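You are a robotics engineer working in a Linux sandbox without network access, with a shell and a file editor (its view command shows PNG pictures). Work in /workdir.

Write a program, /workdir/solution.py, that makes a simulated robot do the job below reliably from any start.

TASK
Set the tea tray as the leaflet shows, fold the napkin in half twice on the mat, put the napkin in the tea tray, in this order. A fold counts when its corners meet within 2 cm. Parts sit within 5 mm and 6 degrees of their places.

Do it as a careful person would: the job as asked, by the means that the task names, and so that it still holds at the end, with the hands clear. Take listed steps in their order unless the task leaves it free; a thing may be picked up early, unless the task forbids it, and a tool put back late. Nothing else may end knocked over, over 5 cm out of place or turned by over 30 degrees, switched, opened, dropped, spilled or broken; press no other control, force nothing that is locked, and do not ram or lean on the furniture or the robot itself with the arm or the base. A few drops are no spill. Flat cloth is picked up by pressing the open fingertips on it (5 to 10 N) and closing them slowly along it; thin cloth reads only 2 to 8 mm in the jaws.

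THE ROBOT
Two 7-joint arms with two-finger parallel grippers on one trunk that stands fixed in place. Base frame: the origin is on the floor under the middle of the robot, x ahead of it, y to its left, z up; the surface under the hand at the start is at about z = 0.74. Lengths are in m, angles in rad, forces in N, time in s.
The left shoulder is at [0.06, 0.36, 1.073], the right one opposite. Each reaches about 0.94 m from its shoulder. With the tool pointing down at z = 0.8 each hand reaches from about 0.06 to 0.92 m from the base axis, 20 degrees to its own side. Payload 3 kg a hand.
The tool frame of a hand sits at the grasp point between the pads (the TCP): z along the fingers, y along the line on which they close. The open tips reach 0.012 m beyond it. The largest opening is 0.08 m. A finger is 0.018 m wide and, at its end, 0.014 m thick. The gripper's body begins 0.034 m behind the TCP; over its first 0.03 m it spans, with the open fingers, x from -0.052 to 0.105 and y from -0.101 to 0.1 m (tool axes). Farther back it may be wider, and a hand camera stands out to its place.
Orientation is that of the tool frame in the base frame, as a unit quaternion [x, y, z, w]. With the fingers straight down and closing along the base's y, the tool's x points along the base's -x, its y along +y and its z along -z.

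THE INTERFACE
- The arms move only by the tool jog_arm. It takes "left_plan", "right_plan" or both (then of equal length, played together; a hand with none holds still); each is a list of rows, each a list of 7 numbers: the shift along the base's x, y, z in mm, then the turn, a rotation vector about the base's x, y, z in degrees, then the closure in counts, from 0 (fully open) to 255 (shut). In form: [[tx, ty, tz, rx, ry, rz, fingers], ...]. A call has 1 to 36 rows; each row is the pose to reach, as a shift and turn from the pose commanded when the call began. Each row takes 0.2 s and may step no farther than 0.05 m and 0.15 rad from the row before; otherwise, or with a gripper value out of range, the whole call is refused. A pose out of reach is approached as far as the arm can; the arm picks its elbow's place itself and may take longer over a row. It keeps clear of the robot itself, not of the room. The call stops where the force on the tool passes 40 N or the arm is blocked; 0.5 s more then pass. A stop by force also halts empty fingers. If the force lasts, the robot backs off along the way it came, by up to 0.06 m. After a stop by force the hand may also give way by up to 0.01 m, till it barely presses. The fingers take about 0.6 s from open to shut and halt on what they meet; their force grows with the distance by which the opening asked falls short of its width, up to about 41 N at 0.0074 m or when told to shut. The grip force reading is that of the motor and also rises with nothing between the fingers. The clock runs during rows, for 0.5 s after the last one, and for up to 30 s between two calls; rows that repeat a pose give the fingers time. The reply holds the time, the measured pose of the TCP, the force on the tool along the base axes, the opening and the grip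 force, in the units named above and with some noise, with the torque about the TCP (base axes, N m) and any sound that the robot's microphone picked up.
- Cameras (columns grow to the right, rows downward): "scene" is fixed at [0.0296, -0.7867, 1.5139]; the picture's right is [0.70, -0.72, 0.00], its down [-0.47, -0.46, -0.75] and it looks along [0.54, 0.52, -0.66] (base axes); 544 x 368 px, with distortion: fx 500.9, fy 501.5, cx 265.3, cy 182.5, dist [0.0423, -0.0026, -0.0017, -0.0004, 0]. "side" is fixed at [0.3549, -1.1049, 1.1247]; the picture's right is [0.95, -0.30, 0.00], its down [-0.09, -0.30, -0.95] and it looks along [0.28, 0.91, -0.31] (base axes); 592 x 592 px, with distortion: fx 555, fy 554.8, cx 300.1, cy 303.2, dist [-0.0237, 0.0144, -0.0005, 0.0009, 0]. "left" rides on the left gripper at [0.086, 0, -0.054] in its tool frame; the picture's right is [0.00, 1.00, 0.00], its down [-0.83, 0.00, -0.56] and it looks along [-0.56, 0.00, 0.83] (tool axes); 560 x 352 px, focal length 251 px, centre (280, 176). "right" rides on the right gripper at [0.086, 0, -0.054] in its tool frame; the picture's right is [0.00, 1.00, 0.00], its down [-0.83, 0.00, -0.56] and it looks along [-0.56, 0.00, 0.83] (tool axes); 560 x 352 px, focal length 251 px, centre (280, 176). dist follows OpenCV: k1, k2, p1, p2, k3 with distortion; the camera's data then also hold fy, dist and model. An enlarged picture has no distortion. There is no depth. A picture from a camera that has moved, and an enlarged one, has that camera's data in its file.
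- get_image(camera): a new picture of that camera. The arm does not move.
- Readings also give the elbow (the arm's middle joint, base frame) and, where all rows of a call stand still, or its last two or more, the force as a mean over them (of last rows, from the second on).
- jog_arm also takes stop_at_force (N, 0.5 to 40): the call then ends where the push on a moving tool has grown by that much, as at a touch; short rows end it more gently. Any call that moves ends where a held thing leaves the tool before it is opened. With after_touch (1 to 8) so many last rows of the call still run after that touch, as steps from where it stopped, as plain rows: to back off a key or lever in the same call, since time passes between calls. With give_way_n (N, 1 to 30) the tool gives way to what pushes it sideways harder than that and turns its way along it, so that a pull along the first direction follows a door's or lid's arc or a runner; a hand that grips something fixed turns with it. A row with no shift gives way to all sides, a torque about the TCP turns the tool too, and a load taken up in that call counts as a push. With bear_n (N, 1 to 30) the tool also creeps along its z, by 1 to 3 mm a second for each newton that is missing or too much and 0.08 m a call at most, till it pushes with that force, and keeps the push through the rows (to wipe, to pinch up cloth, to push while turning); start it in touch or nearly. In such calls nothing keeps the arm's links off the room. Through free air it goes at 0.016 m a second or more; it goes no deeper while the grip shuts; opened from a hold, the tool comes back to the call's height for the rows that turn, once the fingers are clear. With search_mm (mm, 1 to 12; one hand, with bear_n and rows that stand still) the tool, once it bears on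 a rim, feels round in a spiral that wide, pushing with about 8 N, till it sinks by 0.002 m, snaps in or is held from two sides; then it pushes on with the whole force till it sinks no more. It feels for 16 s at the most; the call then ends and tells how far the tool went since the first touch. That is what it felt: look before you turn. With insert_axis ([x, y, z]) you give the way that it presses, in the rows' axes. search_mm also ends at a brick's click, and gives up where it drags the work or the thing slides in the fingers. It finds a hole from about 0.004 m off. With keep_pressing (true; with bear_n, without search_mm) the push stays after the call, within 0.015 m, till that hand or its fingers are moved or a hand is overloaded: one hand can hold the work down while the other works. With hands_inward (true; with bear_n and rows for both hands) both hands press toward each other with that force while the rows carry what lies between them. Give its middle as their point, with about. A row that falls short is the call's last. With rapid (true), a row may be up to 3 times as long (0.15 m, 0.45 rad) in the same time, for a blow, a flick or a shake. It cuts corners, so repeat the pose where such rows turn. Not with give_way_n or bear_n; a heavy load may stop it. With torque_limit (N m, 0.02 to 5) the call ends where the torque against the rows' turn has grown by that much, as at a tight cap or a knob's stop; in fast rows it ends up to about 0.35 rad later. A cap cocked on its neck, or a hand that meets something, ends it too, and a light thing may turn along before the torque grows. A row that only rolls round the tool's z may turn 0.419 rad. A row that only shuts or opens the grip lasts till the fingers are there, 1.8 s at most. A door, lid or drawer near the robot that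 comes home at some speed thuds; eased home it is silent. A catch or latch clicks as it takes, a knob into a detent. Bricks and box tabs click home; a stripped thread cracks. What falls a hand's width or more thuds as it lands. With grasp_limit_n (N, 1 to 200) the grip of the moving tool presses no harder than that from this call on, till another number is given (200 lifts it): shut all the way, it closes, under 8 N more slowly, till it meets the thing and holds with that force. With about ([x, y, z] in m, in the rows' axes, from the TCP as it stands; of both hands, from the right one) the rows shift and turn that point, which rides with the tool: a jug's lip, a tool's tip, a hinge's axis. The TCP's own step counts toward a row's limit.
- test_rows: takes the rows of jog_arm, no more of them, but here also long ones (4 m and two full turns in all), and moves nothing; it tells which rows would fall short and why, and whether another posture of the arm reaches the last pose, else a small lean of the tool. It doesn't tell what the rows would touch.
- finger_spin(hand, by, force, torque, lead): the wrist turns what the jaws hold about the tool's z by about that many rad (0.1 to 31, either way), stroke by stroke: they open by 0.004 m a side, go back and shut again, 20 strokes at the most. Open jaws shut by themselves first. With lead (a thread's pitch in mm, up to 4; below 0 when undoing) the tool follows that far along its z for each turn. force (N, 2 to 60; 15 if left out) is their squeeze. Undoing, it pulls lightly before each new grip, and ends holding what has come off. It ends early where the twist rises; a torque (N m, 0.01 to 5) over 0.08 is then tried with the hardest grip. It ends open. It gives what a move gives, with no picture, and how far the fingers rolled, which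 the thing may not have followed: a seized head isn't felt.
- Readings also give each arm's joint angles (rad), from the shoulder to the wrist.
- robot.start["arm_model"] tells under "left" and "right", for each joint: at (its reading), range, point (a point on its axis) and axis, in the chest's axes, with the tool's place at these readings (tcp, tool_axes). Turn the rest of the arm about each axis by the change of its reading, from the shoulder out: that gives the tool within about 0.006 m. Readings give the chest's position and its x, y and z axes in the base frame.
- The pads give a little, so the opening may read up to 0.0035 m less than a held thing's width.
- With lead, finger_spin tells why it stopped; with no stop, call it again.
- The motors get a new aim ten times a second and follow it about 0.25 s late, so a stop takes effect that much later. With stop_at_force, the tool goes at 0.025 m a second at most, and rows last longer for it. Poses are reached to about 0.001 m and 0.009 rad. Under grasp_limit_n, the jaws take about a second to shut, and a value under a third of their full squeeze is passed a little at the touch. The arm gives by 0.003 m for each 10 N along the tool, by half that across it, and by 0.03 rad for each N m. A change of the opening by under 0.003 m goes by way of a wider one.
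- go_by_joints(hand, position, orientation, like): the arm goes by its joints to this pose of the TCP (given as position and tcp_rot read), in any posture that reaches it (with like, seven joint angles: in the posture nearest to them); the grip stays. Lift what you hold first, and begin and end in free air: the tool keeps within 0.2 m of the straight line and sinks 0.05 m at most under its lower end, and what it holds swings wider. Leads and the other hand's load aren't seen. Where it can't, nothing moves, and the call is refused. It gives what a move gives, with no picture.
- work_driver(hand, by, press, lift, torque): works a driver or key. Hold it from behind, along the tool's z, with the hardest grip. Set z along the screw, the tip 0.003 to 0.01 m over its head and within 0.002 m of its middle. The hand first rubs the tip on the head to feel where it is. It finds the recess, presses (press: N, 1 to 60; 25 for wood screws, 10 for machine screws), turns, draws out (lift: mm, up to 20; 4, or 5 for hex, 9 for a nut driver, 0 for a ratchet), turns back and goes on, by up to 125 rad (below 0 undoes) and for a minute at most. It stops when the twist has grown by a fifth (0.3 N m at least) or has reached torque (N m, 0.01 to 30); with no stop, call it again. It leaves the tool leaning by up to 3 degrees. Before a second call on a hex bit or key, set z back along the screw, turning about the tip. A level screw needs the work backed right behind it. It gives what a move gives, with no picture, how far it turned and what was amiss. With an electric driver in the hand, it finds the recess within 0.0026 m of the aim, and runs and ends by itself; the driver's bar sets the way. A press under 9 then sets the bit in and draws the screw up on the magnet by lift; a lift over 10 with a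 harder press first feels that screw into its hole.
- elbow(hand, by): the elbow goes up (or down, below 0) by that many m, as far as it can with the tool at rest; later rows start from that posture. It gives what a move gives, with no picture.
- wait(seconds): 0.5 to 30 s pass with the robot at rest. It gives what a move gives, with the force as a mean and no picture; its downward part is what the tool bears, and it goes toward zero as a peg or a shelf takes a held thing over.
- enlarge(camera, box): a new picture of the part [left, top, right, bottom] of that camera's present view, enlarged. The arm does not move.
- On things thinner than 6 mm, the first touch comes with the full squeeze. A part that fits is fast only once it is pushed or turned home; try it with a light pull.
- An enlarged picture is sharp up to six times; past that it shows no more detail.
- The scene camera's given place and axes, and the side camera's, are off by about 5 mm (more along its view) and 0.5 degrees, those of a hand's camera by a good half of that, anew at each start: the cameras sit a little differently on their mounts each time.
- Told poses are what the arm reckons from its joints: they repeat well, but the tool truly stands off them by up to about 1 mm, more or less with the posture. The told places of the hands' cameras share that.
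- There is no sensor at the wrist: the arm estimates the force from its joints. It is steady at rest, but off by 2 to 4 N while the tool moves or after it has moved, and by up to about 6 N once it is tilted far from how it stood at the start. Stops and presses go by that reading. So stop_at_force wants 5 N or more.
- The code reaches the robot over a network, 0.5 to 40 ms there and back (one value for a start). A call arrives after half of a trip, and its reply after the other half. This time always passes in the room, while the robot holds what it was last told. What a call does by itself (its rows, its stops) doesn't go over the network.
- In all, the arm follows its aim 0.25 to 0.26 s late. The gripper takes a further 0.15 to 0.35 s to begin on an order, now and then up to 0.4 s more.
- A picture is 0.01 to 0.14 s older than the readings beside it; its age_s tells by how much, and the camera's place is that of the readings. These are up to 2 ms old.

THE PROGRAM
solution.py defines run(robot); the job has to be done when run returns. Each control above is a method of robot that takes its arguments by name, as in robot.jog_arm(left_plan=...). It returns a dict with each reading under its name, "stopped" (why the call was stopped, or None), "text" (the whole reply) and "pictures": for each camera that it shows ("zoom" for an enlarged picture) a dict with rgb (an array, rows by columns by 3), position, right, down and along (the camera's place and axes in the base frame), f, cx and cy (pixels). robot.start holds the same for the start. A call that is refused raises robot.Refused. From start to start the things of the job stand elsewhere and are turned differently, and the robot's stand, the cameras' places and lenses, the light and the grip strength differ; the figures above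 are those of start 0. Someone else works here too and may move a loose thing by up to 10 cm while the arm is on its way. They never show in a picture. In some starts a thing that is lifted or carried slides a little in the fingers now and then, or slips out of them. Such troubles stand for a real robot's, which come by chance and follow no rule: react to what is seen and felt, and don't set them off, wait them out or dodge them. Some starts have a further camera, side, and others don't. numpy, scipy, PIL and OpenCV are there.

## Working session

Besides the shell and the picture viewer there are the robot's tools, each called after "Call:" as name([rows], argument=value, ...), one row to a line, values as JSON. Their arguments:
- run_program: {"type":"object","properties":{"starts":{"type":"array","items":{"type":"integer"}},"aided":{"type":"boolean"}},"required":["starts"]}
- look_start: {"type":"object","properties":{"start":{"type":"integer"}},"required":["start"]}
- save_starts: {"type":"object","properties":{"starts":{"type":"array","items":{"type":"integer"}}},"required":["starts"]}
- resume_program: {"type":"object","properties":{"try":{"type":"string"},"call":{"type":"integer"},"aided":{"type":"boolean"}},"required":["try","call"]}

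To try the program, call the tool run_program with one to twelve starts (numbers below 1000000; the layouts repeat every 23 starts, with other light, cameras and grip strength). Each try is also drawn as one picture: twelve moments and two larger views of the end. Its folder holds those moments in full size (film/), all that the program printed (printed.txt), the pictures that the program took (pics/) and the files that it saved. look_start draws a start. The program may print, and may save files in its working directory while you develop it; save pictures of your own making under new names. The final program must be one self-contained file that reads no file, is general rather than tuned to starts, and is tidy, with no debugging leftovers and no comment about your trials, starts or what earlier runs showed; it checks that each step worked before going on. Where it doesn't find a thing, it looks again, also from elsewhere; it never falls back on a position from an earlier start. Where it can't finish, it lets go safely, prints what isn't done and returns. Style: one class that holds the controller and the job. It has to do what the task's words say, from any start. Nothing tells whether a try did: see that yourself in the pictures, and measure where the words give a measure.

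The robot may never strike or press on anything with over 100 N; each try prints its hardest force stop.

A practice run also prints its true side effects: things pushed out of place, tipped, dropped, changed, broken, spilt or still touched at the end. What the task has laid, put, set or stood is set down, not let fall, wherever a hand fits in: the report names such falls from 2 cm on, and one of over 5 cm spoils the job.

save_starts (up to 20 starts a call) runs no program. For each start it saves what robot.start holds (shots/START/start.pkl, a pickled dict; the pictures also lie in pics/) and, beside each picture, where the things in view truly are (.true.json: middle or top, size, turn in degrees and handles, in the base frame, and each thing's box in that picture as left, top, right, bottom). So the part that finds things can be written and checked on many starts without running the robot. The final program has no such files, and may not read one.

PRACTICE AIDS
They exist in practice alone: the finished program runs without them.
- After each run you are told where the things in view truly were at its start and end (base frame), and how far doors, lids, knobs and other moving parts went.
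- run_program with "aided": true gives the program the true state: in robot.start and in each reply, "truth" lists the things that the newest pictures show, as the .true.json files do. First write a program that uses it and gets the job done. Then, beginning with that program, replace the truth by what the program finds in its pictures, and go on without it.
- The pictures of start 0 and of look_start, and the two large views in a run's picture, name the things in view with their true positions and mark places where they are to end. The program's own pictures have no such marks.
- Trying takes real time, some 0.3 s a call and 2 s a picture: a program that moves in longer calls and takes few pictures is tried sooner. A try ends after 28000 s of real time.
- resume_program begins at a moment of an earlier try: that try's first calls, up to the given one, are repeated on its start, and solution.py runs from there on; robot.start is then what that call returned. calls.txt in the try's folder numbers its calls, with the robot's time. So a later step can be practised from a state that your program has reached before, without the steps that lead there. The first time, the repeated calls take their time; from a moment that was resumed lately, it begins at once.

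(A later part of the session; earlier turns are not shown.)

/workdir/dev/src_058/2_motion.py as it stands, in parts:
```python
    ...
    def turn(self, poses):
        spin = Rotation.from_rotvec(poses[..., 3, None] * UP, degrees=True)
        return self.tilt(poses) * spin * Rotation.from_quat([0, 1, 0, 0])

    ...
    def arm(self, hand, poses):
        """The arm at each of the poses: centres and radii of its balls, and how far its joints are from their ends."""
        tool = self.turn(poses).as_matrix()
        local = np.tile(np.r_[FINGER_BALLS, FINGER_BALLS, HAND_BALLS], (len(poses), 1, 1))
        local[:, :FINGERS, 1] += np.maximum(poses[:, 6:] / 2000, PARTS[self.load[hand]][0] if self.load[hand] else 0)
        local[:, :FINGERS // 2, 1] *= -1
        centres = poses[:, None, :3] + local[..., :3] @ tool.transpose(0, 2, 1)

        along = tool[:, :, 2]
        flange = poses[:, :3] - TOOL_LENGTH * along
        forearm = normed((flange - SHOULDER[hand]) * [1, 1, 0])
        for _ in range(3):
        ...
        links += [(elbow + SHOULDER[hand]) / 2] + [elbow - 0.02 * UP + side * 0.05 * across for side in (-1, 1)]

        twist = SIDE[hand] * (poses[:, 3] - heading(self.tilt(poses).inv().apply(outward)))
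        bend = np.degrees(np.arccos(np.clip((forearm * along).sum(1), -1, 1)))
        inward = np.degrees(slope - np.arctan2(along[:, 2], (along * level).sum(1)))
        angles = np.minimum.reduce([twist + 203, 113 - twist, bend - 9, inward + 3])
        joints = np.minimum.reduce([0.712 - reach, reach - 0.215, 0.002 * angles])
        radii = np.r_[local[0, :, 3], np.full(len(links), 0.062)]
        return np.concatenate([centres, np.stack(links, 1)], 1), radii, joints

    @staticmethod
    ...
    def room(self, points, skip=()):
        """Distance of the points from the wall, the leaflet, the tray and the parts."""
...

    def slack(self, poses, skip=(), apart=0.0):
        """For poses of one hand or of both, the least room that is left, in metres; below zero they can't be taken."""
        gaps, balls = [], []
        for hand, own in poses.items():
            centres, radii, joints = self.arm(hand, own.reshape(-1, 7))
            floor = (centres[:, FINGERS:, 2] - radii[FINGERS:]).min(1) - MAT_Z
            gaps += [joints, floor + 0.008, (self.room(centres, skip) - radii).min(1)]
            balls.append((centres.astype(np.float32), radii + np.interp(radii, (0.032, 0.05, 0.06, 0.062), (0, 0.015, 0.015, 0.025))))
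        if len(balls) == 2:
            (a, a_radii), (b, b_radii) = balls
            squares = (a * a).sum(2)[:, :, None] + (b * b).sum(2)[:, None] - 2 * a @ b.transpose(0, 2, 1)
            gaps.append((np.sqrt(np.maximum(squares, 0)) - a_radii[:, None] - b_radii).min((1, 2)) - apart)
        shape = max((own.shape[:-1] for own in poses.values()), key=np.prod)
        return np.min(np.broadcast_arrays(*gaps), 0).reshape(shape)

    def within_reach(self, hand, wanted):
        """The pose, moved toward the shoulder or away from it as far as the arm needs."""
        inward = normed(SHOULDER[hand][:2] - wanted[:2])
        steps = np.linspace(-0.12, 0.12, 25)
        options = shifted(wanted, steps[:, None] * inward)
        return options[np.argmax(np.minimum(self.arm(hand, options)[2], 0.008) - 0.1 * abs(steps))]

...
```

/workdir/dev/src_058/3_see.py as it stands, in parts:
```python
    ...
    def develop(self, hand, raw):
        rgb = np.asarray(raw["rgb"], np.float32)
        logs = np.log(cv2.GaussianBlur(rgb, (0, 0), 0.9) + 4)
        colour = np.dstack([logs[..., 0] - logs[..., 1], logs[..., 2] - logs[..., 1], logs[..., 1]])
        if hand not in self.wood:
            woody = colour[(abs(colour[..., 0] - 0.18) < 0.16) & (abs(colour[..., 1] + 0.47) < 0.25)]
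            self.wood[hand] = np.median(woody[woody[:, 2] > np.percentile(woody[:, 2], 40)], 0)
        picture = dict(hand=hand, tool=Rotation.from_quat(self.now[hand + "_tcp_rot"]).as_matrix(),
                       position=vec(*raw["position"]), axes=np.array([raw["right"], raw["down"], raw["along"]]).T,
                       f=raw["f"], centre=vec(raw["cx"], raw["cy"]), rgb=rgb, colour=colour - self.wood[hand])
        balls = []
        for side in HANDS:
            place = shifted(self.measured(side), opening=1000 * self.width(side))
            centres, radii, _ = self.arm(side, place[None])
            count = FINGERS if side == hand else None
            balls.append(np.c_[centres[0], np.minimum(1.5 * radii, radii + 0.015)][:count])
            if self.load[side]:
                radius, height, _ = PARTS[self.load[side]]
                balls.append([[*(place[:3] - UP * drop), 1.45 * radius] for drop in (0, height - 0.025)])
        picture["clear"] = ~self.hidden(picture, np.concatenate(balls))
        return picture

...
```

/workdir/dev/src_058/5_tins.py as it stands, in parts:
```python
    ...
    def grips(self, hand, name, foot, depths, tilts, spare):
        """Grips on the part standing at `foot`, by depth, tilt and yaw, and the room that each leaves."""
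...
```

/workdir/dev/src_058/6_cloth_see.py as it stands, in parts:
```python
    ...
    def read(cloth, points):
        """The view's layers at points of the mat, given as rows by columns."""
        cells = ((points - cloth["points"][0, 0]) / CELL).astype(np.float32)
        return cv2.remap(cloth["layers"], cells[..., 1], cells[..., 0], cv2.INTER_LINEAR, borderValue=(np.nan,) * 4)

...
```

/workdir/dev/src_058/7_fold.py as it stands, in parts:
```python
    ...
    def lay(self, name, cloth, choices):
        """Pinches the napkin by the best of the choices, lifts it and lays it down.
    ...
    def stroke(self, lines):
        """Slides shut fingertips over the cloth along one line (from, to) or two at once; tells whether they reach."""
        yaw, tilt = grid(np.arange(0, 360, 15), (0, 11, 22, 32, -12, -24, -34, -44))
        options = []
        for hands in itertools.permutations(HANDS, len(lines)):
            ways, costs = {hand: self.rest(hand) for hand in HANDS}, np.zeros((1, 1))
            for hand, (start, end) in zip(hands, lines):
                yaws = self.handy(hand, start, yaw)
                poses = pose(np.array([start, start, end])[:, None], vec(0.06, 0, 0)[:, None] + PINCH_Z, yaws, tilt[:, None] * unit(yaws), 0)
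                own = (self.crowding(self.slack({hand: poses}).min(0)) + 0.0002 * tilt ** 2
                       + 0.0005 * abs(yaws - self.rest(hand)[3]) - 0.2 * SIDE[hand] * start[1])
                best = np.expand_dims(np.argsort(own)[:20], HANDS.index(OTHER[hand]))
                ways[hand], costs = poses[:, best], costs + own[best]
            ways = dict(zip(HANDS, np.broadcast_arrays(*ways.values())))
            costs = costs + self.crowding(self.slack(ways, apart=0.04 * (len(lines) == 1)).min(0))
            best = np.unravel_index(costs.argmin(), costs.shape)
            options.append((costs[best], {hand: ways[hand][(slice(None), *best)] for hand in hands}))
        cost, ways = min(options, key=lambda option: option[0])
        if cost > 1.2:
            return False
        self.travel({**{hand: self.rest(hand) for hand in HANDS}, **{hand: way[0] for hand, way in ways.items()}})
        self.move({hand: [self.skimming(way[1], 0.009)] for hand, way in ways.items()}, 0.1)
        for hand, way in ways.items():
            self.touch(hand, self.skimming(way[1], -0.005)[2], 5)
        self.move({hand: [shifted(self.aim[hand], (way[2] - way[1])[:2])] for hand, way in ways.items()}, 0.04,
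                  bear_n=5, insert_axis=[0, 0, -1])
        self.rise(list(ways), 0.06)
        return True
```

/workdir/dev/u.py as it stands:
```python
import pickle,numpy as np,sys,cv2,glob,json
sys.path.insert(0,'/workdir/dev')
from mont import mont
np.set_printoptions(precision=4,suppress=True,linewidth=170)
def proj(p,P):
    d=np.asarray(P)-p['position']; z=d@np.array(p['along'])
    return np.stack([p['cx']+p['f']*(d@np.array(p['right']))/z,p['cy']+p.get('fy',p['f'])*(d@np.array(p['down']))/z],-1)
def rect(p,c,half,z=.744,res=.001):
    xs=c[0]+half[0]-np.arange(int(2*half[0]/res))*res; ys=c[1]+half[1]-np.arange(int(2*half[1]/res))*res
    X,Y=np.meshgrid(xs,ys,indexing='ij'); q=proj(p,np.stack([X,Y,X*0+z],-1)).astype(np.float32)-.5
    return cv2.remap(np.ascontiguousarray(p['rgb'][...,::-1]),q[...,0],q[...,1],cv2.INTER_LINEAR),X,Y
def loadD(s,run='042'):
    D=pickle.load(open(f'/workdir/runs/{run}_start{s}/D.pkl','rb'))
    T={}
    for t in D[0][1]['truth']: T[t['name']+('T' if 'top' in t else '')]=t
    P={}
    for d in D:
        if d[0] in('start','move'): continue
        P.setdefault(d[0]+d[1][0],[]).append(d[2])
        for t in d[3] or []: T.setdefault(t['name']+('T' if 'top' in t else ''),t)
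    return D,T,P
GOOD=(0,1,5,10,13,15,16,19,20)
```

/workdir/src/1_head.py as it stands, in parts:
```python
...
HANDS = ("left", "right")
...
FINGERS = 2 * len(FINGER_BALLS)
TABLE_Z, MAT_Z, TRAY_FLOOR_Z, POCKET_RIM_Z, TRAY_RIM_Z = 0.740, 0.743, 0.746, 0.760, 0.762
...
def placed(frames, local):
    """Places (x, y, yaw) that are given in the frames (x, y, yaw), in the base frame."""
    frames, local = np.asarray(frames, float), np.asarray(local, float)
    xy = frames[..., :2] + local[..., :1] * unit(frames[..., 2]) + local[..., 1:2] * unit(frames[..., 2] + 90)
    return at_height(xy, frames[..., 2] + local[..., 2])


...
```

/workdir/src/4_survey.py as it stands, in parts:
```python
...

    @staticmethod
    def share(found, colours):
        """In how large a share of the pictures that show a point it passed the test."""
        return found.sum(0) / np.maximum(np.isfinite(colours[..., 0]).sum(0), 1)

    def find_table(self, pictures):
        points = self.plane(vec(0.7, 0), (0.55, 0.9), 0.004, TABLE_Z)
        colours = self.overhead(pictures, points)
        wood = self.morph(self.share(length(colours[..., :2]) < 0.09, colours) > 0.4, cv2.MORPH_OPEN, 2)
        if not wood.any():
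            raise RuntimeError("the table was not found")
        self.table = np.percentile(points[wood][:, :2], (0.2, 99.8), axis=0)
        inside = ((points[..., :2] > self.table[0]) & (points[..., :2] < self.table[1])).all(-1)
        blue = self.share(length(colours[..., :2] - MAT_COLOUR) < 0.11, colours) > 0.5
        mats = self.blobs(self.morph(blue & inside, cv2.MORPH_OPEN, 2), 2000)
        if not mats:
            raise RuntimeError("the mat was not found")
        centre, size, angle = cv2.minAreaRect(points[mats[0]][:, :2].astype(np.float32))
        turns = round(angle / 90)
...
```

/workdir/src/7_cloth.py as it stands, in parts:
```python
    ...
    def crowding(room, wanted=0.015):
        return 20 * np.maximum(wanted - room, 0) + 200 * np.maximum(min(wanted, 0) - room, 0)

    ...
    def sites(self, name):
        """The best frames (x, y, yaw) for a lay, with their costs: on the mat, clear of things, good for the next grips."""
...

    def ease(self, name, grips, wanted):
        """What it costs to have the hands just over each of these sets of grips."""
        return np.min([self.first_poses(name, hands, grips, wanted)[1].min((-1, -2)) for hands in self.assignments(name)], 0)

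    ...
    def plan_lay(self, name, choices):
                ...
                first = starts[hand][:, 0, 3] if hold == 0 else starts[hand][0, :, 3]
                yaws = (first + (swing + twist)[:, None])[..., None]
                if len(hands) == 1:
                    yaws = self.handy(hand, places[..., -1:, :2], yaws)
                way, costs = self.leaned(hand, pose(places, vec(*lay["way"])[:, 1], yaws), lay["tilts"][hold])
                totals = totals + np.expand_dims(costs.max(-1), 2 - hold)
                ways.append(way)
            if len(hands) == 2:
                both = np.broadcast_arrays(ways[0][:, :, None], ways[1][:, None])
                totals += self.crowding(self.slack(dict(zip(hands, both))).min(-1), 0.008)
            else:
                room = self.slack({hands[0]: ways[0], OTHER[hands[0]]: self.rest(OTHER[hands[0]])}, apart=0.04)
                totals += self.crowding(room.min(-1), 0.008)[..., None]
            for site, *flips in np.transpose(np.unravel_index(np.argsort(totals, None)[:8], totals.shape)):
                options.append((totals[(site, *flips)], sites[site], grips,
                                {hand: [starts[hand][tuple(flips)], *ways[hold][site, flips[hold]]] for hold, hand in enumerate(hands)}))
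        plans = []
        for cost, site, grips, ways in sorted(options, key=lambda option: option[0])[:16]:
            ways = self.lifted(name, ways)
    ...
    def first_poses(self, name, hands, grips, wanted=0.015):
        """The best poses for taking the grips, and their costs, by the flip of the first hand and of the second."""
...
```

```bash
cd /workdir; cat dev/build.sh dev/c1.py dev/x7.py dev/x6.py dev/mkres.py dev/t21.py dev/t10.py dev/fs.sh dev/sum.sh; diff dev/src_058/7_cloth.py src/7_cloth.py | head -120
```

```text
#!/bin/bash
cd /workdir; cat src/[0-8]*.py > dev/clean.py; cat dev/clean.py dev/tail.py "$@" > solution.py; python3 -c "import ast;ast.parse(open('solution.py').read())"; wc -l dev/clean.py
CLOTH_LOG=False
for _name in 'spread_out lay pinch let_go offset stroke recentre part_layers'.split(): _trace(_name)
def _truth(s,tag):
    t=_T.get('napkin')
    if not t: return
    c=np.array(t['own_corners'])[:,:2]; d=np.sort([length(c[i]-c[j]) for i in range(4) for j in range(i)])
    _log('           FOLD',tag,'dists',(1000*d).round().astype(int).tolist(),'open',t['lies_open'],'mid',t['centre'][:2])
_look=TeaTrayJob.look_at_napkin
def _look2(s,*a,**k):
    _stack.append('look'); c=_look(s,*a,**k); _stack.pop(); q=s.quad(c); P=np.array([k['at'] for k in q])
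    _log(f"{s.now['time']:6.1f} #{s._calls}   LOOK p{_n[0]} area {c['area']/NAPKIN**2:.2f}",*[f"{k['score']:.2f}" for k in q],(1000*length(P-np.roll(P,1,0))).astype(int),(1000*length(P[:2]-P[2:])).astype(int)); _truth(s,''); return c
TeaTrayJob.look_at_napkin=_look2
_rf=TeaTrayJob.read_fold
def _rf2(s,c,f):
    r=_rf(s,c,f); pickle.dump({k:f[k] for k in('facing','begins','long')},open(f'fold{_n[0]:03d}.pkl','wb')); t=_T.get('napkin')
    if r is None: _log('           READ none'); return r
    tr=''
    if t:
        C=np.array(t['own_corners'])[:,:2]; fr=axes(r['facing'])
        tr=[(1000*(C[length(C-top)<.06]-top)@fr.T).round().astype(int).tolist() for top in r['tops'][::2]]
    _log('           READ',(1000*r['gaps']).round().astype(int).tolist(),'w',(1000*r['widths']).round().astype(int).tolist(),r['scores'].round(2),'true',tr); return r
TeaTrayJob.read_fold=_rf2
_plan=TeaTrayJob.plan_lay
def _plan2(s,name,ch):
    pl=_plan(s,name,ch)
    if pl: _log(f"           PLAN {name} cost {pl['cost']:.2f} site {_fmt(pl['site'])}",*[f"{h[0]} {w[0][:2].round(3)} {w[0][3]:.0f}>{w[-1][3]:.0f} t{w[0][4:6]@unit(w[0][3]):.0f} L{length(w[:,4:6]).max():.0f}" for h,w in pl['ways'].items()])
    elif ch: _log('           NOPLAN',name,len(ch))
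    return pl
TeaTrayJob.plan_lay=_plan2
_call3=TeaTrayJob.call
def _call4(s,control,**k):
    if control in('go_by_joints','elbow'): b=s.now[k['hand']+'_joint angles']
    r=_call3(s,control,**k)
    if control in('go_by_joints','elbow'): _log('           JOINTS',control,k['hand'],np.round(b,1).tolist(),np.round(s.now[k['hand']+'_joint angles'],1).tolist(),r['stopped'])
    if 'leant' in r['text'] and r['stopped']: _log('           ELBOWS',s.now['left_elbow'],s.now['right_elbow'],s.wall)
    return r
TeaTrayJob.call=_call4
def _run(s):
    global INSET
    INSET=[.002,.005,.008][int(abs(s.now['left_position'][0])*1e4)%3]; _log('NOTE inset',INSET)
    s.survey(); s.place_napkin()
TeaTrayJob.run=_run
def _run(s):
    _restore(s); s.place_napkin()
TeaTrayJob.run=_run
import sys,pickle,glob,base64,zlib
S=[]
for a in sys.argv[1:]:
    run,s,n=a.split(':'); fs=sorted(glob.glob(f'/workdir/runs/{run}_start{s}/p*look.pkl'))
    f=fs[int(n)] if n.startswith('-') else glob.glob(f'/workdir/runs/{run}_start{s}/p{int(n):03d}_*.pkl')[0]
    p,st,T=pickle.load(open(f,'rb')); st['_tag']=a; g=glob.glob(f.rsplit('/',1)[0]+'/fold'+f.split('/p')[-1][:3]+'.pkl'); st['_fold']=pickle.load(open(g[0],'rb')) if g else None
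    S.append(st); print(f'{run}_start{s}',st['_calls'],st['now']['time'])
open('/workdir/dev/states.py','w').write('''
import base64,zlib
_STATES=pickle.loads(zlib.decompress(base64.b64decode(%r)))
def _restore(s):
    st=min(_STATES,key=lambda st:sum(length(vec(*st['now'][h+'_position'])-s.now[h+'_position']) for h in HANDS)+.001*abs(st['now']['time']-s.now['time']))
    s.__dict__.update({k:v for k,v in st.items() if k!='now'}); _log('RESUMED',st['_tag'],st['now']['time'],s.now['time']); return st['_tag']
'''%base64.b64encode(zlib.compress(pickle.dumps(S))))
from looks import *
patched('plan_lay',('if plan["cost"] < 7','if plan["cost"] < 99'),("if start_costs.min() > 1.2:","print('    start',hands,grips[:,:2].round(2).tolist(),start_costs.min().round(2))\n        if start_costs.min() > 1.2:"),("    plans = []","    plans = []; print('  best totals',np.sort([o[0] for o in options])[:3], 'site cost',site_costs[:3],sites[:3].round(2).tolist())"))
for run,s,n in (('058',1,22),('058',13,19),('058',19,20),('058',21,20)):
    J,p,t,cl,im=view(find(run,s,n)); print(s,'leaflet',J.leaflet,'mat',J.mat)
    options = [option for a, b, begins in J.middles(cl) for option in ((a, b), (b, a))]
    choices = [(0, np.array([placed(left, (0.0, 0.022, 90)), placed(right, (-0.0, 0.022, 90))])) for left, right in options]
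    pl=J.plan_lay('first',choices)
    if pl: print('  ->',pl['cost'],pl['site']); [print(h,np.c_[w[:,:6],J.slack({h:w})].round(3)) for h,w in pl['ways'].items()] if s==13 else 0
from pv import *
def state(s):
    f=sorted(glob.glob(f'/workdir/runs/0[45]*_start{s}/p*.pkl'))[-1]; J,p,T=load(f)
    J.parts={n:at_height(J.pocket(n),TRAY_FLOOR_Z) for n in PARTS}; J.load={h:None for h in HANDS}; J.mat=vec(*T['matT']['top'][:2],0); J.mat_half=MAT_HALF; return J
if __name__=='__main__':
  for s in sys.argv[1:]:
    J=state(s); print('start',s,'mat',J.mat,'leaf',J.leaflet,'tray',J.tray)
    name='rope'; grips=np.array([[*J.mat[:2],30]])
    while True:
        t=time.time(); pl=J.plan_lay(name,[(0,grips),(0,grips[::-1])][:1+(name in('triangle','sheet'))])
        if not pl: print('  ',name,'none'); break
        rows=J.rows({h:w[0] for h,w in pl['ways'].items()},pl['ways'],.1,30); c=J.footprint(name,pl['site'])
        oh=(abs((c-J.mat[:2])@axes(J.mat[2]).T)-J.mat_half).max()
        print(f"   {name:8s} {time.time()-t:.1f}s cost {pl['cost']:.2f} room {J.slack(rows).min():.3f} mid {(c.mean(0)-J.mat[:2]).round(2)} dir {wrap(pl['site'][2]):.0f} over {oh:.3f}",*[f"{h[0]} {w[0][3]:.0f}>{w[-1][3]:.0f} t{w[0][4:6]@unit(w[0][3]):.0f} L{length(w[:,4:6]).max():.0f}" for h,w in pl['ways'].items()])
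        if not LAYS[name]['then']: break
        name,*g=LAYS[name]['then']; grips=placed(pl['site'],g)
#!/bin/bash
for d in "$@"; do echo "== $d"; grep -E 'LOOK|READ|PLAN|FOLD|stopped|leant|pinch (False)|offset None|Error|NOTE|g[2-4][0-9]\.' /workdir/runs/$d/log.txt | grep -v ' lay \[' | sed -E 's/; the commanded.*//; s/  +/ /g; s/[lr]\[[^]]*\] F\[[^]]*\] //g; s/ mid.*//; s/hardest press.*N//' | awk '/LOOK/{printf "%s",$0;next} {print}' | cut -c1-200; done
#!/bin/bash
# sum.sh RUN START
grep -E 'LOOK|READ|HANG|JOINTS|leant|PLAN|stopped|pinch (False)|offset None|Error|END|blocked|short|FOLD' /workdir/runs/$1_start$2/log.txt | grep -v ' lay \[' | sed -E 's/; the commanded.*//; s/  +/ /g; s/F\[[^]]*\] //g' | cut -c1-${3:-170}
37,52c37,63
<         x, y, yaw = grid(np.linspace(-0.12, 0.08, 11), np.linspace(-0.15, 0.15, 11), np.arange(0, 360, 15))
<         sites = placed(placed(self.mat, np.c_[x, y, yaw]), to_end)
<         cloth = self.footprint(name, sites)
<         overhang = np.maximum((abs((cloth - self.mat[:2]) @ axes(self.mat[2]).T) - self.mat_half).max(-1) + 0.015, 0)
<         off_table = np.maximum(self.table[0] - cloth, cloth - self.table[1]).max(-1)
<         room = np.minimum(self.room(at_height(cloth, CLOTH_Z + 0.01)), -off_table).min(-1)
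<         costs = ((6 if lay["exact"] else 2) * (overhang.max(-1) + 3 * overhang.mean(-1))
<                  + 0.5 * self.crowding(room, 0.04) + 0.3 * np.hypot(x, y))
<         best = np.argsort(costs)[:1500]
<         sites, costs = sites[best], costs[best]
<         costs += self.ease(name, placed(sites[:, None], [(0, *hold) for hold in lay["holds"]]), 0.015 if lay["exact"] else -0.04)
<         best = np.argsort(costs)[:700]
<         sites, costs = sites[best], costs[best]
<         costs += 1.5 * self.ease(lay["then"][0], placed(sites[:, None], lay["then"][1:]), 0.028)
<         best = np.argsort(costs)[:220]
<         return sites[best], costs[best]
---
>         if name not in self.best_sites:
>             x, y, yaw = grid(np.linspace(-0.12, 0.08, 11), np.linspace(-0.15, 0.15, 11), np.arange(0, 360, 15))
>             sites = placed(placed(self.mat, np.c_[x, y, yaw]), to_end)
>             cloth = self.footprint(name, sites)
>             overhang = np.maximum((abs((cloth - self.mat[:2]) @ axes(self.mat[2]).T) - self.mat_half).max(-1) + 0.015, 0)
>             off_table = np.maximum(self.table[0] - cloth, cloth - self.table[1]).max(-1)
>             room = np.minimum(self.room(at_height(cloth, CLOTH_Z + 0.01)), -off_table).min(-1)
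>             costs = ((6 if lay["exact"] else 2) * (overhang.max(-1) + 3 * overhang.mean(-1))
>                      + 0.5 * self.crowding(room, 0.04) + 0.3 * np.hypot(x, y))
>             best = np.argsort(costs)[:1500]
>             sites, costs = sites[best], costs[best] + self.strain(name, sites[best])
>             best = np.argsort(costs)[:600]
>             sites, costs = sites[best], costs[best]
>             costs += 1.5 * self.ease(lay["then"][0], placed(sites[:, None], lay["then"][1:]), 0.028)
>             best = np.argsort(costs)[:200]
>             self.best_sites[name] = sites[best], costs[best] - self.strain(name, sites[best])
>         return self.best_sites[name]
> 
>     def strain(self, name, sites):
>         """What the hardest end of the lay's way costs the hands at each site."""
>         lay, costs = LAYS[name], {}
>         ends = vec(lay["way"][0], lay["way"][-1])
>         for (hold, (aside, yaw)), hand in itertools.product(enumerate(lay["holds"]), HANDS):
>             places = placed(sites[:, None, None], [(x, aside, yaw) for x in ends[:, 0]])
>             yaws = self.handy(hand, places[..., :2], places[..., 2] + vec(*lay["flips"])[:, None])
>             costs[hold, hand] = self.leaned(hand, pose(places, ends[:, 1], yaws), lay["tilts"][hold][:1])[1].max(-1).min(-1)
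>         return np.min([sum(costs[pair] for pair in enumerate(hands)) for hands in self.assignments(name)], 0)
56,64c67
<         costs = []
<         for hands in self.assignments(name):
<             chosen, total = {}, 0
<             for hold, hand in enumerate(hands):
<                 poses, own = self.pinches(name, hold, hand, grips[:, hold], wanted)
<                 own = own.reshape(len(grips), -1)
<                 chosen[hand], total = pick_along(poses.reshape(len(grips), -1, 7), own.argmin(1)), total + own.min(1)
<             costs.append(total + 0.5 * self.crowding(self.slack(chosen), 0))
<         return np.min(costs, 0)
---
>         return np.min([self.first_poses(name, hands, grips, wanted)[1].min((-1, -2)) for hands in self.assignments(name)], 0)
117c120
<     def first_poses(self, name, hands, grips):
---
>     def first_poses(self, name, hands, grips, wanted=0.015):
121,124c124,129
<             own, own_costs = self.pinches(name, hold, hand, grips[hold])
<             poses[hand] = own[:, None, :, None] if hold == 0 else own[None, :, None, :]
<             costs = costs + (own_costs[:, None, :, None] if hold == 0 else own_costs[None, :, None, :])
<         shape = (*costs.shape[:2], -1)
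---
>             own, own_costs = self.pinches(name, hold, hand, grips[..., hold, :], wanted)
>             others = (-3, -1) if hold == 0 else (-4, -2)
>             poses[hand] = np.expand_dims(own, (others[0] - 1, others[1] - 1))
>             costs = costs + np.expand_dims(own_costs, others)
>         shape = (*costs.shape[:-2], -1)
>         together = self.crowding(self.apart(*(self.arm(hand, own) for hand, own in poses.items())), 0.004) if len(hands) == 2 else 0
126c131
<         costs = costs.reshape(shape) + self.crowding(self.slack(poses), 0.004)
---
>         costs = (costs + together).reshape(shape)
```

```bash
cd /workdir; python3 - <<'EOF'
import re
def sub(f,old,new):
    s=open(f).read(); assert s.count(old)==1,(f,old,s.count(old)); open(f,'w').write(s.replace(old,new))
f='src/2_motion.py'
sub(f,'''        tool = self.turn(poses).as_matrix()
        local = np.tile(''','''        shape, poses = poses.shape[:-1], poses.reshape(-1, 7)
        tool = self.turn(poses).as_matrix()
        local = np.tile(''')
sub(f,'''        return np.concatenate([centres, np.stack(links, 1)], 1), radii, joints
''','''        return np.concatenate([centres, np.stack(links, 1)], 1).reshape(*shape, -1, 3), radii, joints.reshape(shape)
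''')
s=open(f).read()
a=s.index('    def slack(self'); b=s.index('    def within_reach')
s=s[:a]+'''    @staticmethod
    def between(*arms):
        """The least distance between two arms."""
        (a, b), radii = (arm[0].astype(np.float32) for arm in arms), arms[0][1]
        radii = (radii + np.interp(radii, (0.032, 0.05, 0.06, 0.062), (0, 0.015, 0.015, 0.025))).astype(np.float32)
        squares = (a * a).sum(-1)[..., None] + (b * b).sum(-1)[..., None, :] - 2 * a @ np.swapaxes(b, -1, -2)
        return (np.sqrt(np.maximum(squares, 0)) - (radii[:, None] + radii)).min((-1, -2))

    def slack(self, poses, skip=(), apart=0.0):
        """For poses of one hand or of both, the least room that is left, in metres; below zero they can't be taken."""
        arms = [self.arm(hand, own) for hand, own in poses.items()]
        gaps = [self.between(*arms) - apart] if len(arms) == 2 else []
        for centres, radii, joints in arms:
            floor = (centres[..., FINGERS:, 2] - radii[FINGERS:]).min(-1) - MAT_Z
            gaps += [joints, floor + 0.008, (self.room(centres, skip) - radii).min(-1)]
        return np.min(np.broadcast_arrays(*gaps), 0)

'''+s[b:]
open(f,'w').write(s)
f='src/7_cloth.py'
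sub(f,'self.apart(*(self.arm','self.between(*(self.arm')
sub(f,'''            costs += 1.5 * self.ease(lay["then"][0], placed(sites[:, None], lay["then"][1:]), 0.028)
''','''            costs += 1.5 * np.concatenate([self.ease(lay["then"][0], placed(some[:, None], lay["then"][1:]))
                                           for some in np.array_split(sites, 12)])
''')
sub(f,'''    def ease(self, name, grips, wanted):
        """What it costs to have the hands just over each of these sets of grips."""
        return np.min([self.first_poses(name, hands, grips, wanted)[1]''','''    def ease(self, name, grips):
        """What it costs to take each of these sets of grips with room to spare."""
        return np.min([self.first_poses(name, hands, grips, 0.028)[1]''')
sub(f,'''                both = np.broadcast_arrays(ways[0][:, :, None], ways[1][:, None])
                totals += self.crowding(self.slack(dict(zip(hands, both))).min(-1), 0.008)
''','''                room = self.slack(dict(zip(hands, (ways[0][:, :, None], ways[1][:, None]))))
                totals += self.crowding(room.min(-1), 0.008)
''')
sub('src/3_see.py','''            centres, radii, _ = self.arm(side, place[None])
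            count = FINGERS if side == hand else None
            balls.append(np.c_[centres[0], ''','''            centres, radii, _ = self.arm(side, place)
            count = FINGERS if side == hand else None
            balls.append(np.c_[centres, ''')
sub('src/7_fold.py','''            ways = dict(zip(HANDS, np.broadcast_arrays(*ways.values())))
            costs = costs + self.crowding(self.slack(ways, apart=0.04 * (len(lines) == 1)).min(0))
''','''            costs = costs + self.crowding(self.slack(ways, apart=0.04 * (len(lines) == 1)).min(0))
            ways = dict(zip(HANDS, np.broadcast_arrays(*ways.values())))
''')
EOF
grep -n "self.arm(\|self.slack(" src/4_survey.py src/5_tins.py; dev/build.sh dev/c1.py; cd dev; time python3 t10.py 0 1 13 17 19 20 21
```

```text
src/5_tins.py:73:        room = np.minimum(self.slack({hand: poses}, [name]), self.slack({hand: shifted(poses, z=0.06)}, [name]))
src/5_tins.py:105:        reach = [self.slack({hand: poses}, [name]).max(1) for hand in HANDS]
src/5_tins.py:118:        return self.within_reach(hand, options[np.argmax(np.minimum(self.slack({hand: options}), 0.008) + 0.01 * shares)])
1642 dev/clean.py
start 0 mat [0.57  0.045 0.   ] leaf [  0.8294  -0.0644 182.5      0.2104] tray [ 0.595  -0.4283 27.1   ]Traceback (most recent call last):
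  File "/workdir/dev/t10.py", line 10, in <module>
    t=time.time(); pl=J.plan_lay(name,[(0,grips),(0,grips[::-1])][:1+(name in('triangle','sheet'))])
                      ~~~~~~~~~~^^^^^^^^^^^^^^^^^^^^^^^^^^^^^^^^^^^^^^^^^^^^^^^^^^^^^^^^^^^^^^^^^^^^
  File "sol", line 1272, in plan_lay
  File "sol", line 1224, in sites
AttributeError: 'TeaTrayJob' object has no attribute 'best_sites'

real	0m0.927s
user	0m0.843s
sys	0m0.125s
```

```bash
cd /workdir/dev; cat pv.py off.py looks.py tail.py
```

```text
import sys; sys.path.insert(0,'/workdir/dev')
from off import *
def load(f):
    p,st,T=pickle.load(open(f,'rb')); J=TeaTrayJob.__new__(TeaTrayJob); J.__dict__.update(st)
    p['rgb']=p['rgb'].astype(np.float32); p['colour']=p['colour'].astype(np.float32); return J,p,T
def find(run,s,n): return sorted(glob.glob(f'/workdir/runs/{run}_start{s}/p{int(n):03d}_*.pkl'))[0]
def draw(J,p,cloth,t=None,half=(.25,.28),res=.0012,c=None):
    if c is None: c=(cloth['inside'].min(0)+cloth['inside'].max(0))/2
    P=J.plane(c,half,res,.745)[::-1,::-1]; im=np.ascontiguousarray(np.nan_to_num(J.sample(p,p['rgb'],P))[...,::-1].astype(np.uint8))
    Q=lambda q: tuple(np.round(((P[0,0,:2]-np.array(q[:2]))/res)[::-1]).astype(int).tolist())
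    if cloth:
        m=(J.read(cloth,P[...,:2])[...,0]>.5).astype(np.uint8); cv2.drawContours(im,cv2.findContours(m,0,1)[0],-1,(160,160,0),1)
        for tip,d in cloth['tips']: cv2.line(im,Q(tip),Q(tip-.012*d),(255,0,255),1)
        for k in cloth['corners']:
            for e in k['edges']:
                cv2.line(im,Q(k['at']),Q(k['at']+.03*e),(0,255,0),1)
            cv2.putText(im,f"{k['score']:.2f}"+''.join('WR'[int(b>0)] for b in k['begins']),Q(k['at']+[.012,.02]),0,.42,(0,255,0),1)
    if t:
        for q in t['own_corners']: cv2.circle(im,Q(q),6,(0,255,255),1)
    return im,Q
if __name__=='__main__':
    run,cols,scale=sys.argv[1],int(sys.argv[2]),float(sys.argv[3]); ims=[];lab=[]
    for a in sys.argv[4:]:
        s,ns=a.split(':')
        for n in ns.split(','):
            f=find(run,s,n); J,p,T=load(f); im=bgr(p); im[~p['clear']]=im[~p['clear']]*.6+[60,0,0]
            ims.append(cv2.resize(im,None,fx=min(560/im.shape[1],352/im.shape[0]),fy=min(560/im.shape[1],352/im.shape[0]))); lab.append(s+' '+f.split('/')[-1][1:-4])
    mont(ims,cols,'/workdir/dev/a.png',scale,lab)
import sys; sys.path.insert(0,'/workdir/dev')
from u import *
import time
def build(files=None):
    src=''.join(open(f).read() for f in sorted(glob.glob('/workdir/src/[0-8]*.py')))
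    G={}; exec(compile(src,'sol','exec'),G); return G
G=build(); globals().update({k:v for k,v in G.items() if not k.startswith('__')})
class Fake:
    def __init__(s,start): s.start=start
def pics(J,D,names):
    out=[]; aims=None
    for d in D:
        if d[0]=='move': aims=d[1]
        if d[0] in names and d[1] in HANDS:
            J.now.update(d[4]); J.aim={h:aims[h].copy() for h in HANDS}; p=J.develop(d[1],d[2]); p['name']=d[0]+d[1][0]; out.append(p)
    return out
def bgr(p): return np.ascontiguousarray(p['rgb'][...,::-1].astype(np.uint8))
def patched(name,*pairs):
    import re,textwrap
    src=''.join(open(f).read() for f in sorted(glob.glob('/workdir/src/[0-8]*.py')))
    m=re.search(r'^    def '+name+r'\(.*?(?=^    (?:def|@|# ---)|\Z)',src,re.S|re.M); s=textwrap.dedent(m.group(0))
    for a,b in pairs: assert a in s,a; s=s.replace(a,b)
    ns={}; exec(s,G,ns); setattr(TeaTrayJob,name,ns[name])
from pv import *
def view(f,res=.0016):
    J,p,T=load(f); t=T.get('napkin'); c=np.array(t['centre'][:2]) if t else (J.napkin.min(0)+J.napkin.max(0))/2; cl=J.flatten(p,c,.4)
    m=J.blobs((cl['layers'][...,0]>.5)&(J.room(at_height(cl['points'],.78),['tray'])>.004))[0]; J.describe(cl,ndimage.binary_fill_holes(m))
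    return J,p,t,cl,draw(J,p,cl,t,half=(.21,.25),res=res)[0]
if __name__=='__main__':
    run,cols=sys.argv[1],int(sys.argv[2]); ims=[];lab=[]
    for a in sys.argv[3:]:
        s,_,ns=a.partition(':')
        fs=[find(run,s,n) for n in ns.split(',')] if ns and '-' not in ns else sorted(glob.glob(f'/workdir/runs/{run}_start{s}/p*look.pkl'))
        if '-' in ns: i,j=ns.split('-'); fs=fs[int(i or 0):int(j) if j else None]
        for f in fs:
            try: J,p,t,cl,im=view(f,1.6/1000*cols/5)
            except Exception as e: print(f,e); continue
            ims.append(im); lab.append(f"{s} {f.split('/')[-1][:4]} {cl['area']/.33**2:.2f}")
    mont(ims,cols,'/workdir/dev/a.png',1,lab)


# ======== development tail
import pickle, traceback, time as _time
np.set_printoptions(precision=4,suppress=True,linewidth=200)
def _log(*a): open('log.txt','a').write(' '.join(map(str,a))+'\n')
def _fmt(v):
    if isinstance(v,np.ndarray): return str(np.round(v,4).tolist()) if v.size<=10 else f'<{v.shape}>'
    if isinstance(v,dict): return '<pic>' if 'rgb' in v else '<cloth>' if 'layers' in v else '{'+', '.join(f'{k}:{_fmt(x)}' for k,x in v.items())+'}'
    if isinstance(v,(list,tuple)): return '['+', '.join(map(_fmt,v[:8]))+']'
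    if isinstance(v,(float,np.floating)): return f'{v:.4f}'
    return str(v)
_depth=[0]; _T={}; _n=[0]; _stack=[]
def _trace(name):
    f=getattr(TeaTrayJob,name)
    def g(s,*a,**k):
        _log(f"{s.now['time']:6.1f} #{getattr(s,'_calls',0)} "+'  '*_depth[0]+name,_fmt(a),_fmt(k) if k else ''); _depth[0]+=1; _stack.append(name)
        try: r=f(s,*a,**k)
        finally: _depth[0]-=1; _stack.pop()
        if r is not None: _log('        '+'  '*_depth[0]+'-> '+name,_fmt(r))
        return r
    setattr(TeaTrayJob,name,g)
_call=TeaTrayJob.call
def _call2(s,control,**k):
    r=_call(s,control,**k); s._calls=getattr(s,'_calls',0)+1
    for t in r.get('truth') or []: _T[t['name']+('T' if 'top' in t else '')]=t
    hs=[h for h in HANDS if h+'_plan' in k]
    if control=='jog_arm':
        extra=[l for l in r['text'].split('\n') if not l.startswith(('time','left_','right_','chest','stops so far')) and 'joints allow' not in l and 'hardest press' not in l and 'head pan' not in l and l.strip()]
        if extra or 'bear_n' in k or 'grasp_limit_n' in k:
            _log('          '+'  '*_depth[0]+'.',' '.join(f"{h[0]}{s.now[h+'_position']} F{s.now[h+'_force']} w{s.width(h)} g{s.now[h+'_finger_force']}" for h in hs),' / '.join('touch' if 'as much as' in e else e[:200] for e in extra))
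    return r
TeaTrayJob.call=_call2
_pic=TeaTrayJob.picture
def _pic2(s,hand,around=None):
    p=_pic(s,hand,around); _n[0]+=1
    name=f"p{_n[0]:03d}_{'_'.join(_stack[-2:])}"
    st={k:v for k,v in s.__dict__.items() if k not in('robot','now')}; st['now']={k:v for k,v in s.now.items() if k not in('pictures','truth','arm_model')}
    pickle.dump((dict(p,rgb=p['rgb'].astype(np.uint8),colour=p['colour'].astype(np.float16)),st,dict(_T)),open(name+'.pkl','wb'))
    t=_T.get('napkin'); _log('          '+'  '*_depth[0]+'pic',name,hand,(f"open {t['lies_open']} {t['own_corners']}" if t and CLOTH_LOG else ''))
    return p
TeaTrayJob.picture=_pic2
CLOTH_LOG=False
for _name in 'survey set_tray seat search look_at_tray tray_is_set pick put insert release'.split(): _trace(_name)
def run(robot):
    job=TeaTrayJob(robot)
    try: job.run()
    except Exception as e: _log(''.join(l for l in traceback.format_tb(e.__traceback__) if ', in g\n' not in l)[-900:],repr(e)); print(repr(e))
    _log('END',job.now['time'],_fmt(job.parts),_fmt(job.tray))
```

```bash
cd /workdir/dev; sed -i 's/J=TeaTrayJob.__new__(TeaTrayJob); J.__dict__.update(st)/J=TeaTrayJob.__new__(TeaTrayJob); J.__dict__.update(st); J.best_sites={}/' pv.py
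sed -i "s/st={k:v for k,v in s.__dict__.items() if k not in('robot','now')}/st={k:v for k,v in s.__dict__.items() if k not in('robot','now','best_sites')}/" tail.py
time python3 t10.py 0 1 13 17 19 20 21
```

```text
start 0 mat [0.57  0.045 0.   ] leaf [  0.8294  -0.0644 182.5      0.2104] tray [ 0.595  -0.4283 27.1   ]
   rope     2.4s cost 0.07 room 0.028 mid [0. 0.] dir 120 over -0.009 r 30>-60 t0 L12
   triangle 3.3s cost 0.05 room 0.029 mid [0.02 0.  ] dir 0 over -0.040 l -60>-90 t-12 L12 r 120>90 t0 L0
   sheet    3.9s cost 0.11 room 0.017 mid [ 0.02 -0.03] dir -180 over -0.005 r 0>45 t0 L12 l -90>-45 t0 L12
   first    2.4s cost 0.37 room 0.017 mid [0.   0.06] dir 120 over 0.000 r 90>30 t0 L0 l -90>-150 t0 L0
   second   1.1s cost 0.06 room 0.008 mid [-0.  0.] dir 15 over -0.081 l -60>-75 t-4 L12 r 120>105 t16 L16
   carry    0.0s cost 0.00 room 0.026 mid [-0.01 -0.49] dir -63 over 0.355 r 105>27 t0 L0
start 1 mat [ 0.73  -0.045  0.   ] leaf [0.4735 0.0178 1.5    0.21  ] tray [  0.6834   0.4533 282.2   ]
   rope     2.3s cost 0.04 room 0.016 mid [-0.04  0.  ] dir 105 over -0.010 r 30>-75 t0 L12
   triangle 3.4s cost 0.04 room 0.034 mid [-0.04  0.03] dir 0 over -0.010 l -75>-90 t0 L0 r 105>90 t0 L0
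   sheet    4.2s cost 0.22 room 0.013 mid [-0.04  0.03] dir 0 over 0.015 l -90>-135 t0 L24 r 0>135 t0 L12
   first    2.5s cost 1.46 room 0.018 mid [-0.06 -0.  ] dir -30 over 0.031 l -90>-120 t0 L12 r 90>60 t0 L0
   second   1.1s cost 0.09 room 0.014 mid [-0.06  0.  ] dir -165 over -0.021 r 150>105 t20 L23 l -30>-75 t11 L16
   carry    0.0s cost 0.00 room 0.022 mid [-0.05  0.54] dir 12 over 0.386 l -75>102 t0 L0
start 13 mat [ 0.78  -0.145  0.   ] leaf [ 0.5351  0.0173 -1.5     0.21  ] tray [  0.7603   0.339  202.1   ]
   rope     2.3s cost 0.04 room 0.017 mid [-0.04  0.  ] dir 105 over -0.010 r 30>-75 t0 L12
   triangle 3.5s cost 0.66 room 0.023 mid [-0.1   0.06] dir 0 over 0.030 l -75>-90 t0 L0 r 105>90 t0 L0
   sheet    3.7s cost 1.52 room 0.003 mid [-0.06  0.09] dir 0 over 0.035 l -90>-135 t0 L22 r 0>135 t-12 L24
   first none
start 17 mat [ 0.73  -0.145  0.   ] leaf [ 0.4904 -0.0815 -6.5     0.2104] tray [  0.7036   0.3146 351.15  ]
   rope     2.5s cost 0.03 room 0.023 mid [0. 0.] dir -75 over -0.010 r 30>105 t0 L12
   triangle 3.4s cost 0.29 room 0.017 mid [-0.04  0.  ] dir 15 over 0.020 l -75>-75 t0 L0 r 105>105 t0 L12
   sheet    3.5s cost 0.51 room 0.012 mid [-0.04  0.12] dir 0 over 0.035 l -75>-135 t0 L24 r 15>135 t0 L12
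   first    2.3s cost 2.07 room 0.026 mid [-0.04  0.09] dir 45 over 0.032 l -90>-45 t0 L0 r 90>135 t0 L22
   second   1.1s cost 0.35 room 0.002 mid [-0.08  0.15] dir 0 over -0.015 l -135>-90 t4 L12 r 45>90 t11 L16
   carry    0.0s cost 0.03 room 0.016 mid [-0.06  0.47] dir 81 over 0.313 l 90>-189 t-12 L21
start 19 mat [ 0.73  -0.195  0.   ] leaf [ 0.4694 -0.0617 -1.      0.21  ] tray [  0.6967   0.275  297.525 ]
   rope     2.0s cost 0.05 room 0.019 mid [0. 0.] dir -90 over -0.020 r 30>90 t0 L22
   triangle 3.6s cost 0.18 room 0.023 mid [-0.04 -0.03] dir 15 over 0.020 l -90>-75 t0 L11 r 90>105 t0 L12
   sheet    3.5s cost 0.59 room 0.016 mid [-0.02  0.03] dir 30 over 0.056 l -75>-105 t11 L11 r 15>165 t0 L32
   first    2.5s cost 1.91 room 0.009 mid [-0.06  0.09] dir -30 over 0.031 l -60>-120 t0 L22 r 120>60 t0 L0
   second   1.1s cost 0.21 room 0.011 mid [-0.06  0.09] dir -165 over -0.021 r 150>105 t20 L22 l -30>-75 t16 L16
   carry    0.0s cost 0.00 room 0.026 mid [-0.05  0.5 ] dir -152 over 0.368 l -75>-62 t0 L0
start 20 mat [ 0.73  -0.195  0.   ] leaf [ 0.4629 -0.1127 -1.      0.21  ] tray [ 0.7183  0.2813 27.9   ]
   rope     2.1s cost 0.03 room 0.030 mid [-0.04 -0.  ] dir -75 over -0.010 r 30>105 t0 L0
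   triangle 3.6s cost 0.12 room 0.019 mid [-0.04  0.03] dir 15 over 0.020 l -75>-75 t0 L0 r 105>105 t0 L12
   sheet    3.9s cost 0.50 room 0.014 mid [-0.02  0.03] dir 30 over 0.056 l -75>-105 t0 L11 r 15>165 t0 L24
   first    2.4s cost 1.97 room 0.019 mid [-0.06  0.09] dir 45 over 0.052 l -60>-45 t0 L0 r 120>135 t0 L12
   second   1.1s cost 0.52 room 0.007 mid [-0.08  0.15] dir 0 over -0.015 l -135>-90 t4 L12 r 45>90 t11 L16
   carry    0.0s cost 0.04 room 0.026 mid [-0.05  0.46] dir 118 over 0.323 l -90>28 t0 L0
start 21 mat [ 0.73  -0.145  0.   ] leaf [ 0.5174 -0.0692 -1.5     0.2102] tray [  0.6867   0.3526 157.525 ]
   rope     2.2s cost 0.03 room 0.023 mid [0. 0.] dir -75 over -0.010 r 30>105 t0 L12
   triangle 3.2s cost 0.32 room 0.032 mid [-0.06  0.06] dir 0 over 0.020 l -75>-90 t0 L0 r 105>90 t0 L0
   sheet    3.7s cost 0.67 room 0.012 mid [-0.04  0.12] dir 0 over 0.035 l -90>-135 t0 L24 r 0>135 t-12 L12
   first    2.3s cost 3.54 room 0.010 mid [-0.02  0.09] dir 45 over 0.017 l -90>-45 t0 L0 r 90>135 t0 L32
   second   1.0s cost 1.28 room 0.000 mid [-0.08  0.15] dir 0 over -0.015 l -135>-90 t-4 L14 r 45>90 t16 L16
   carry    0.0s cost 0.03 room 0.016 mid [-0.01  0.48] dir -112 over 0.344 l 90>-22 t-12 L21
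real	1m30.662s
user	1m20.647s
sys	0m9.926s
```

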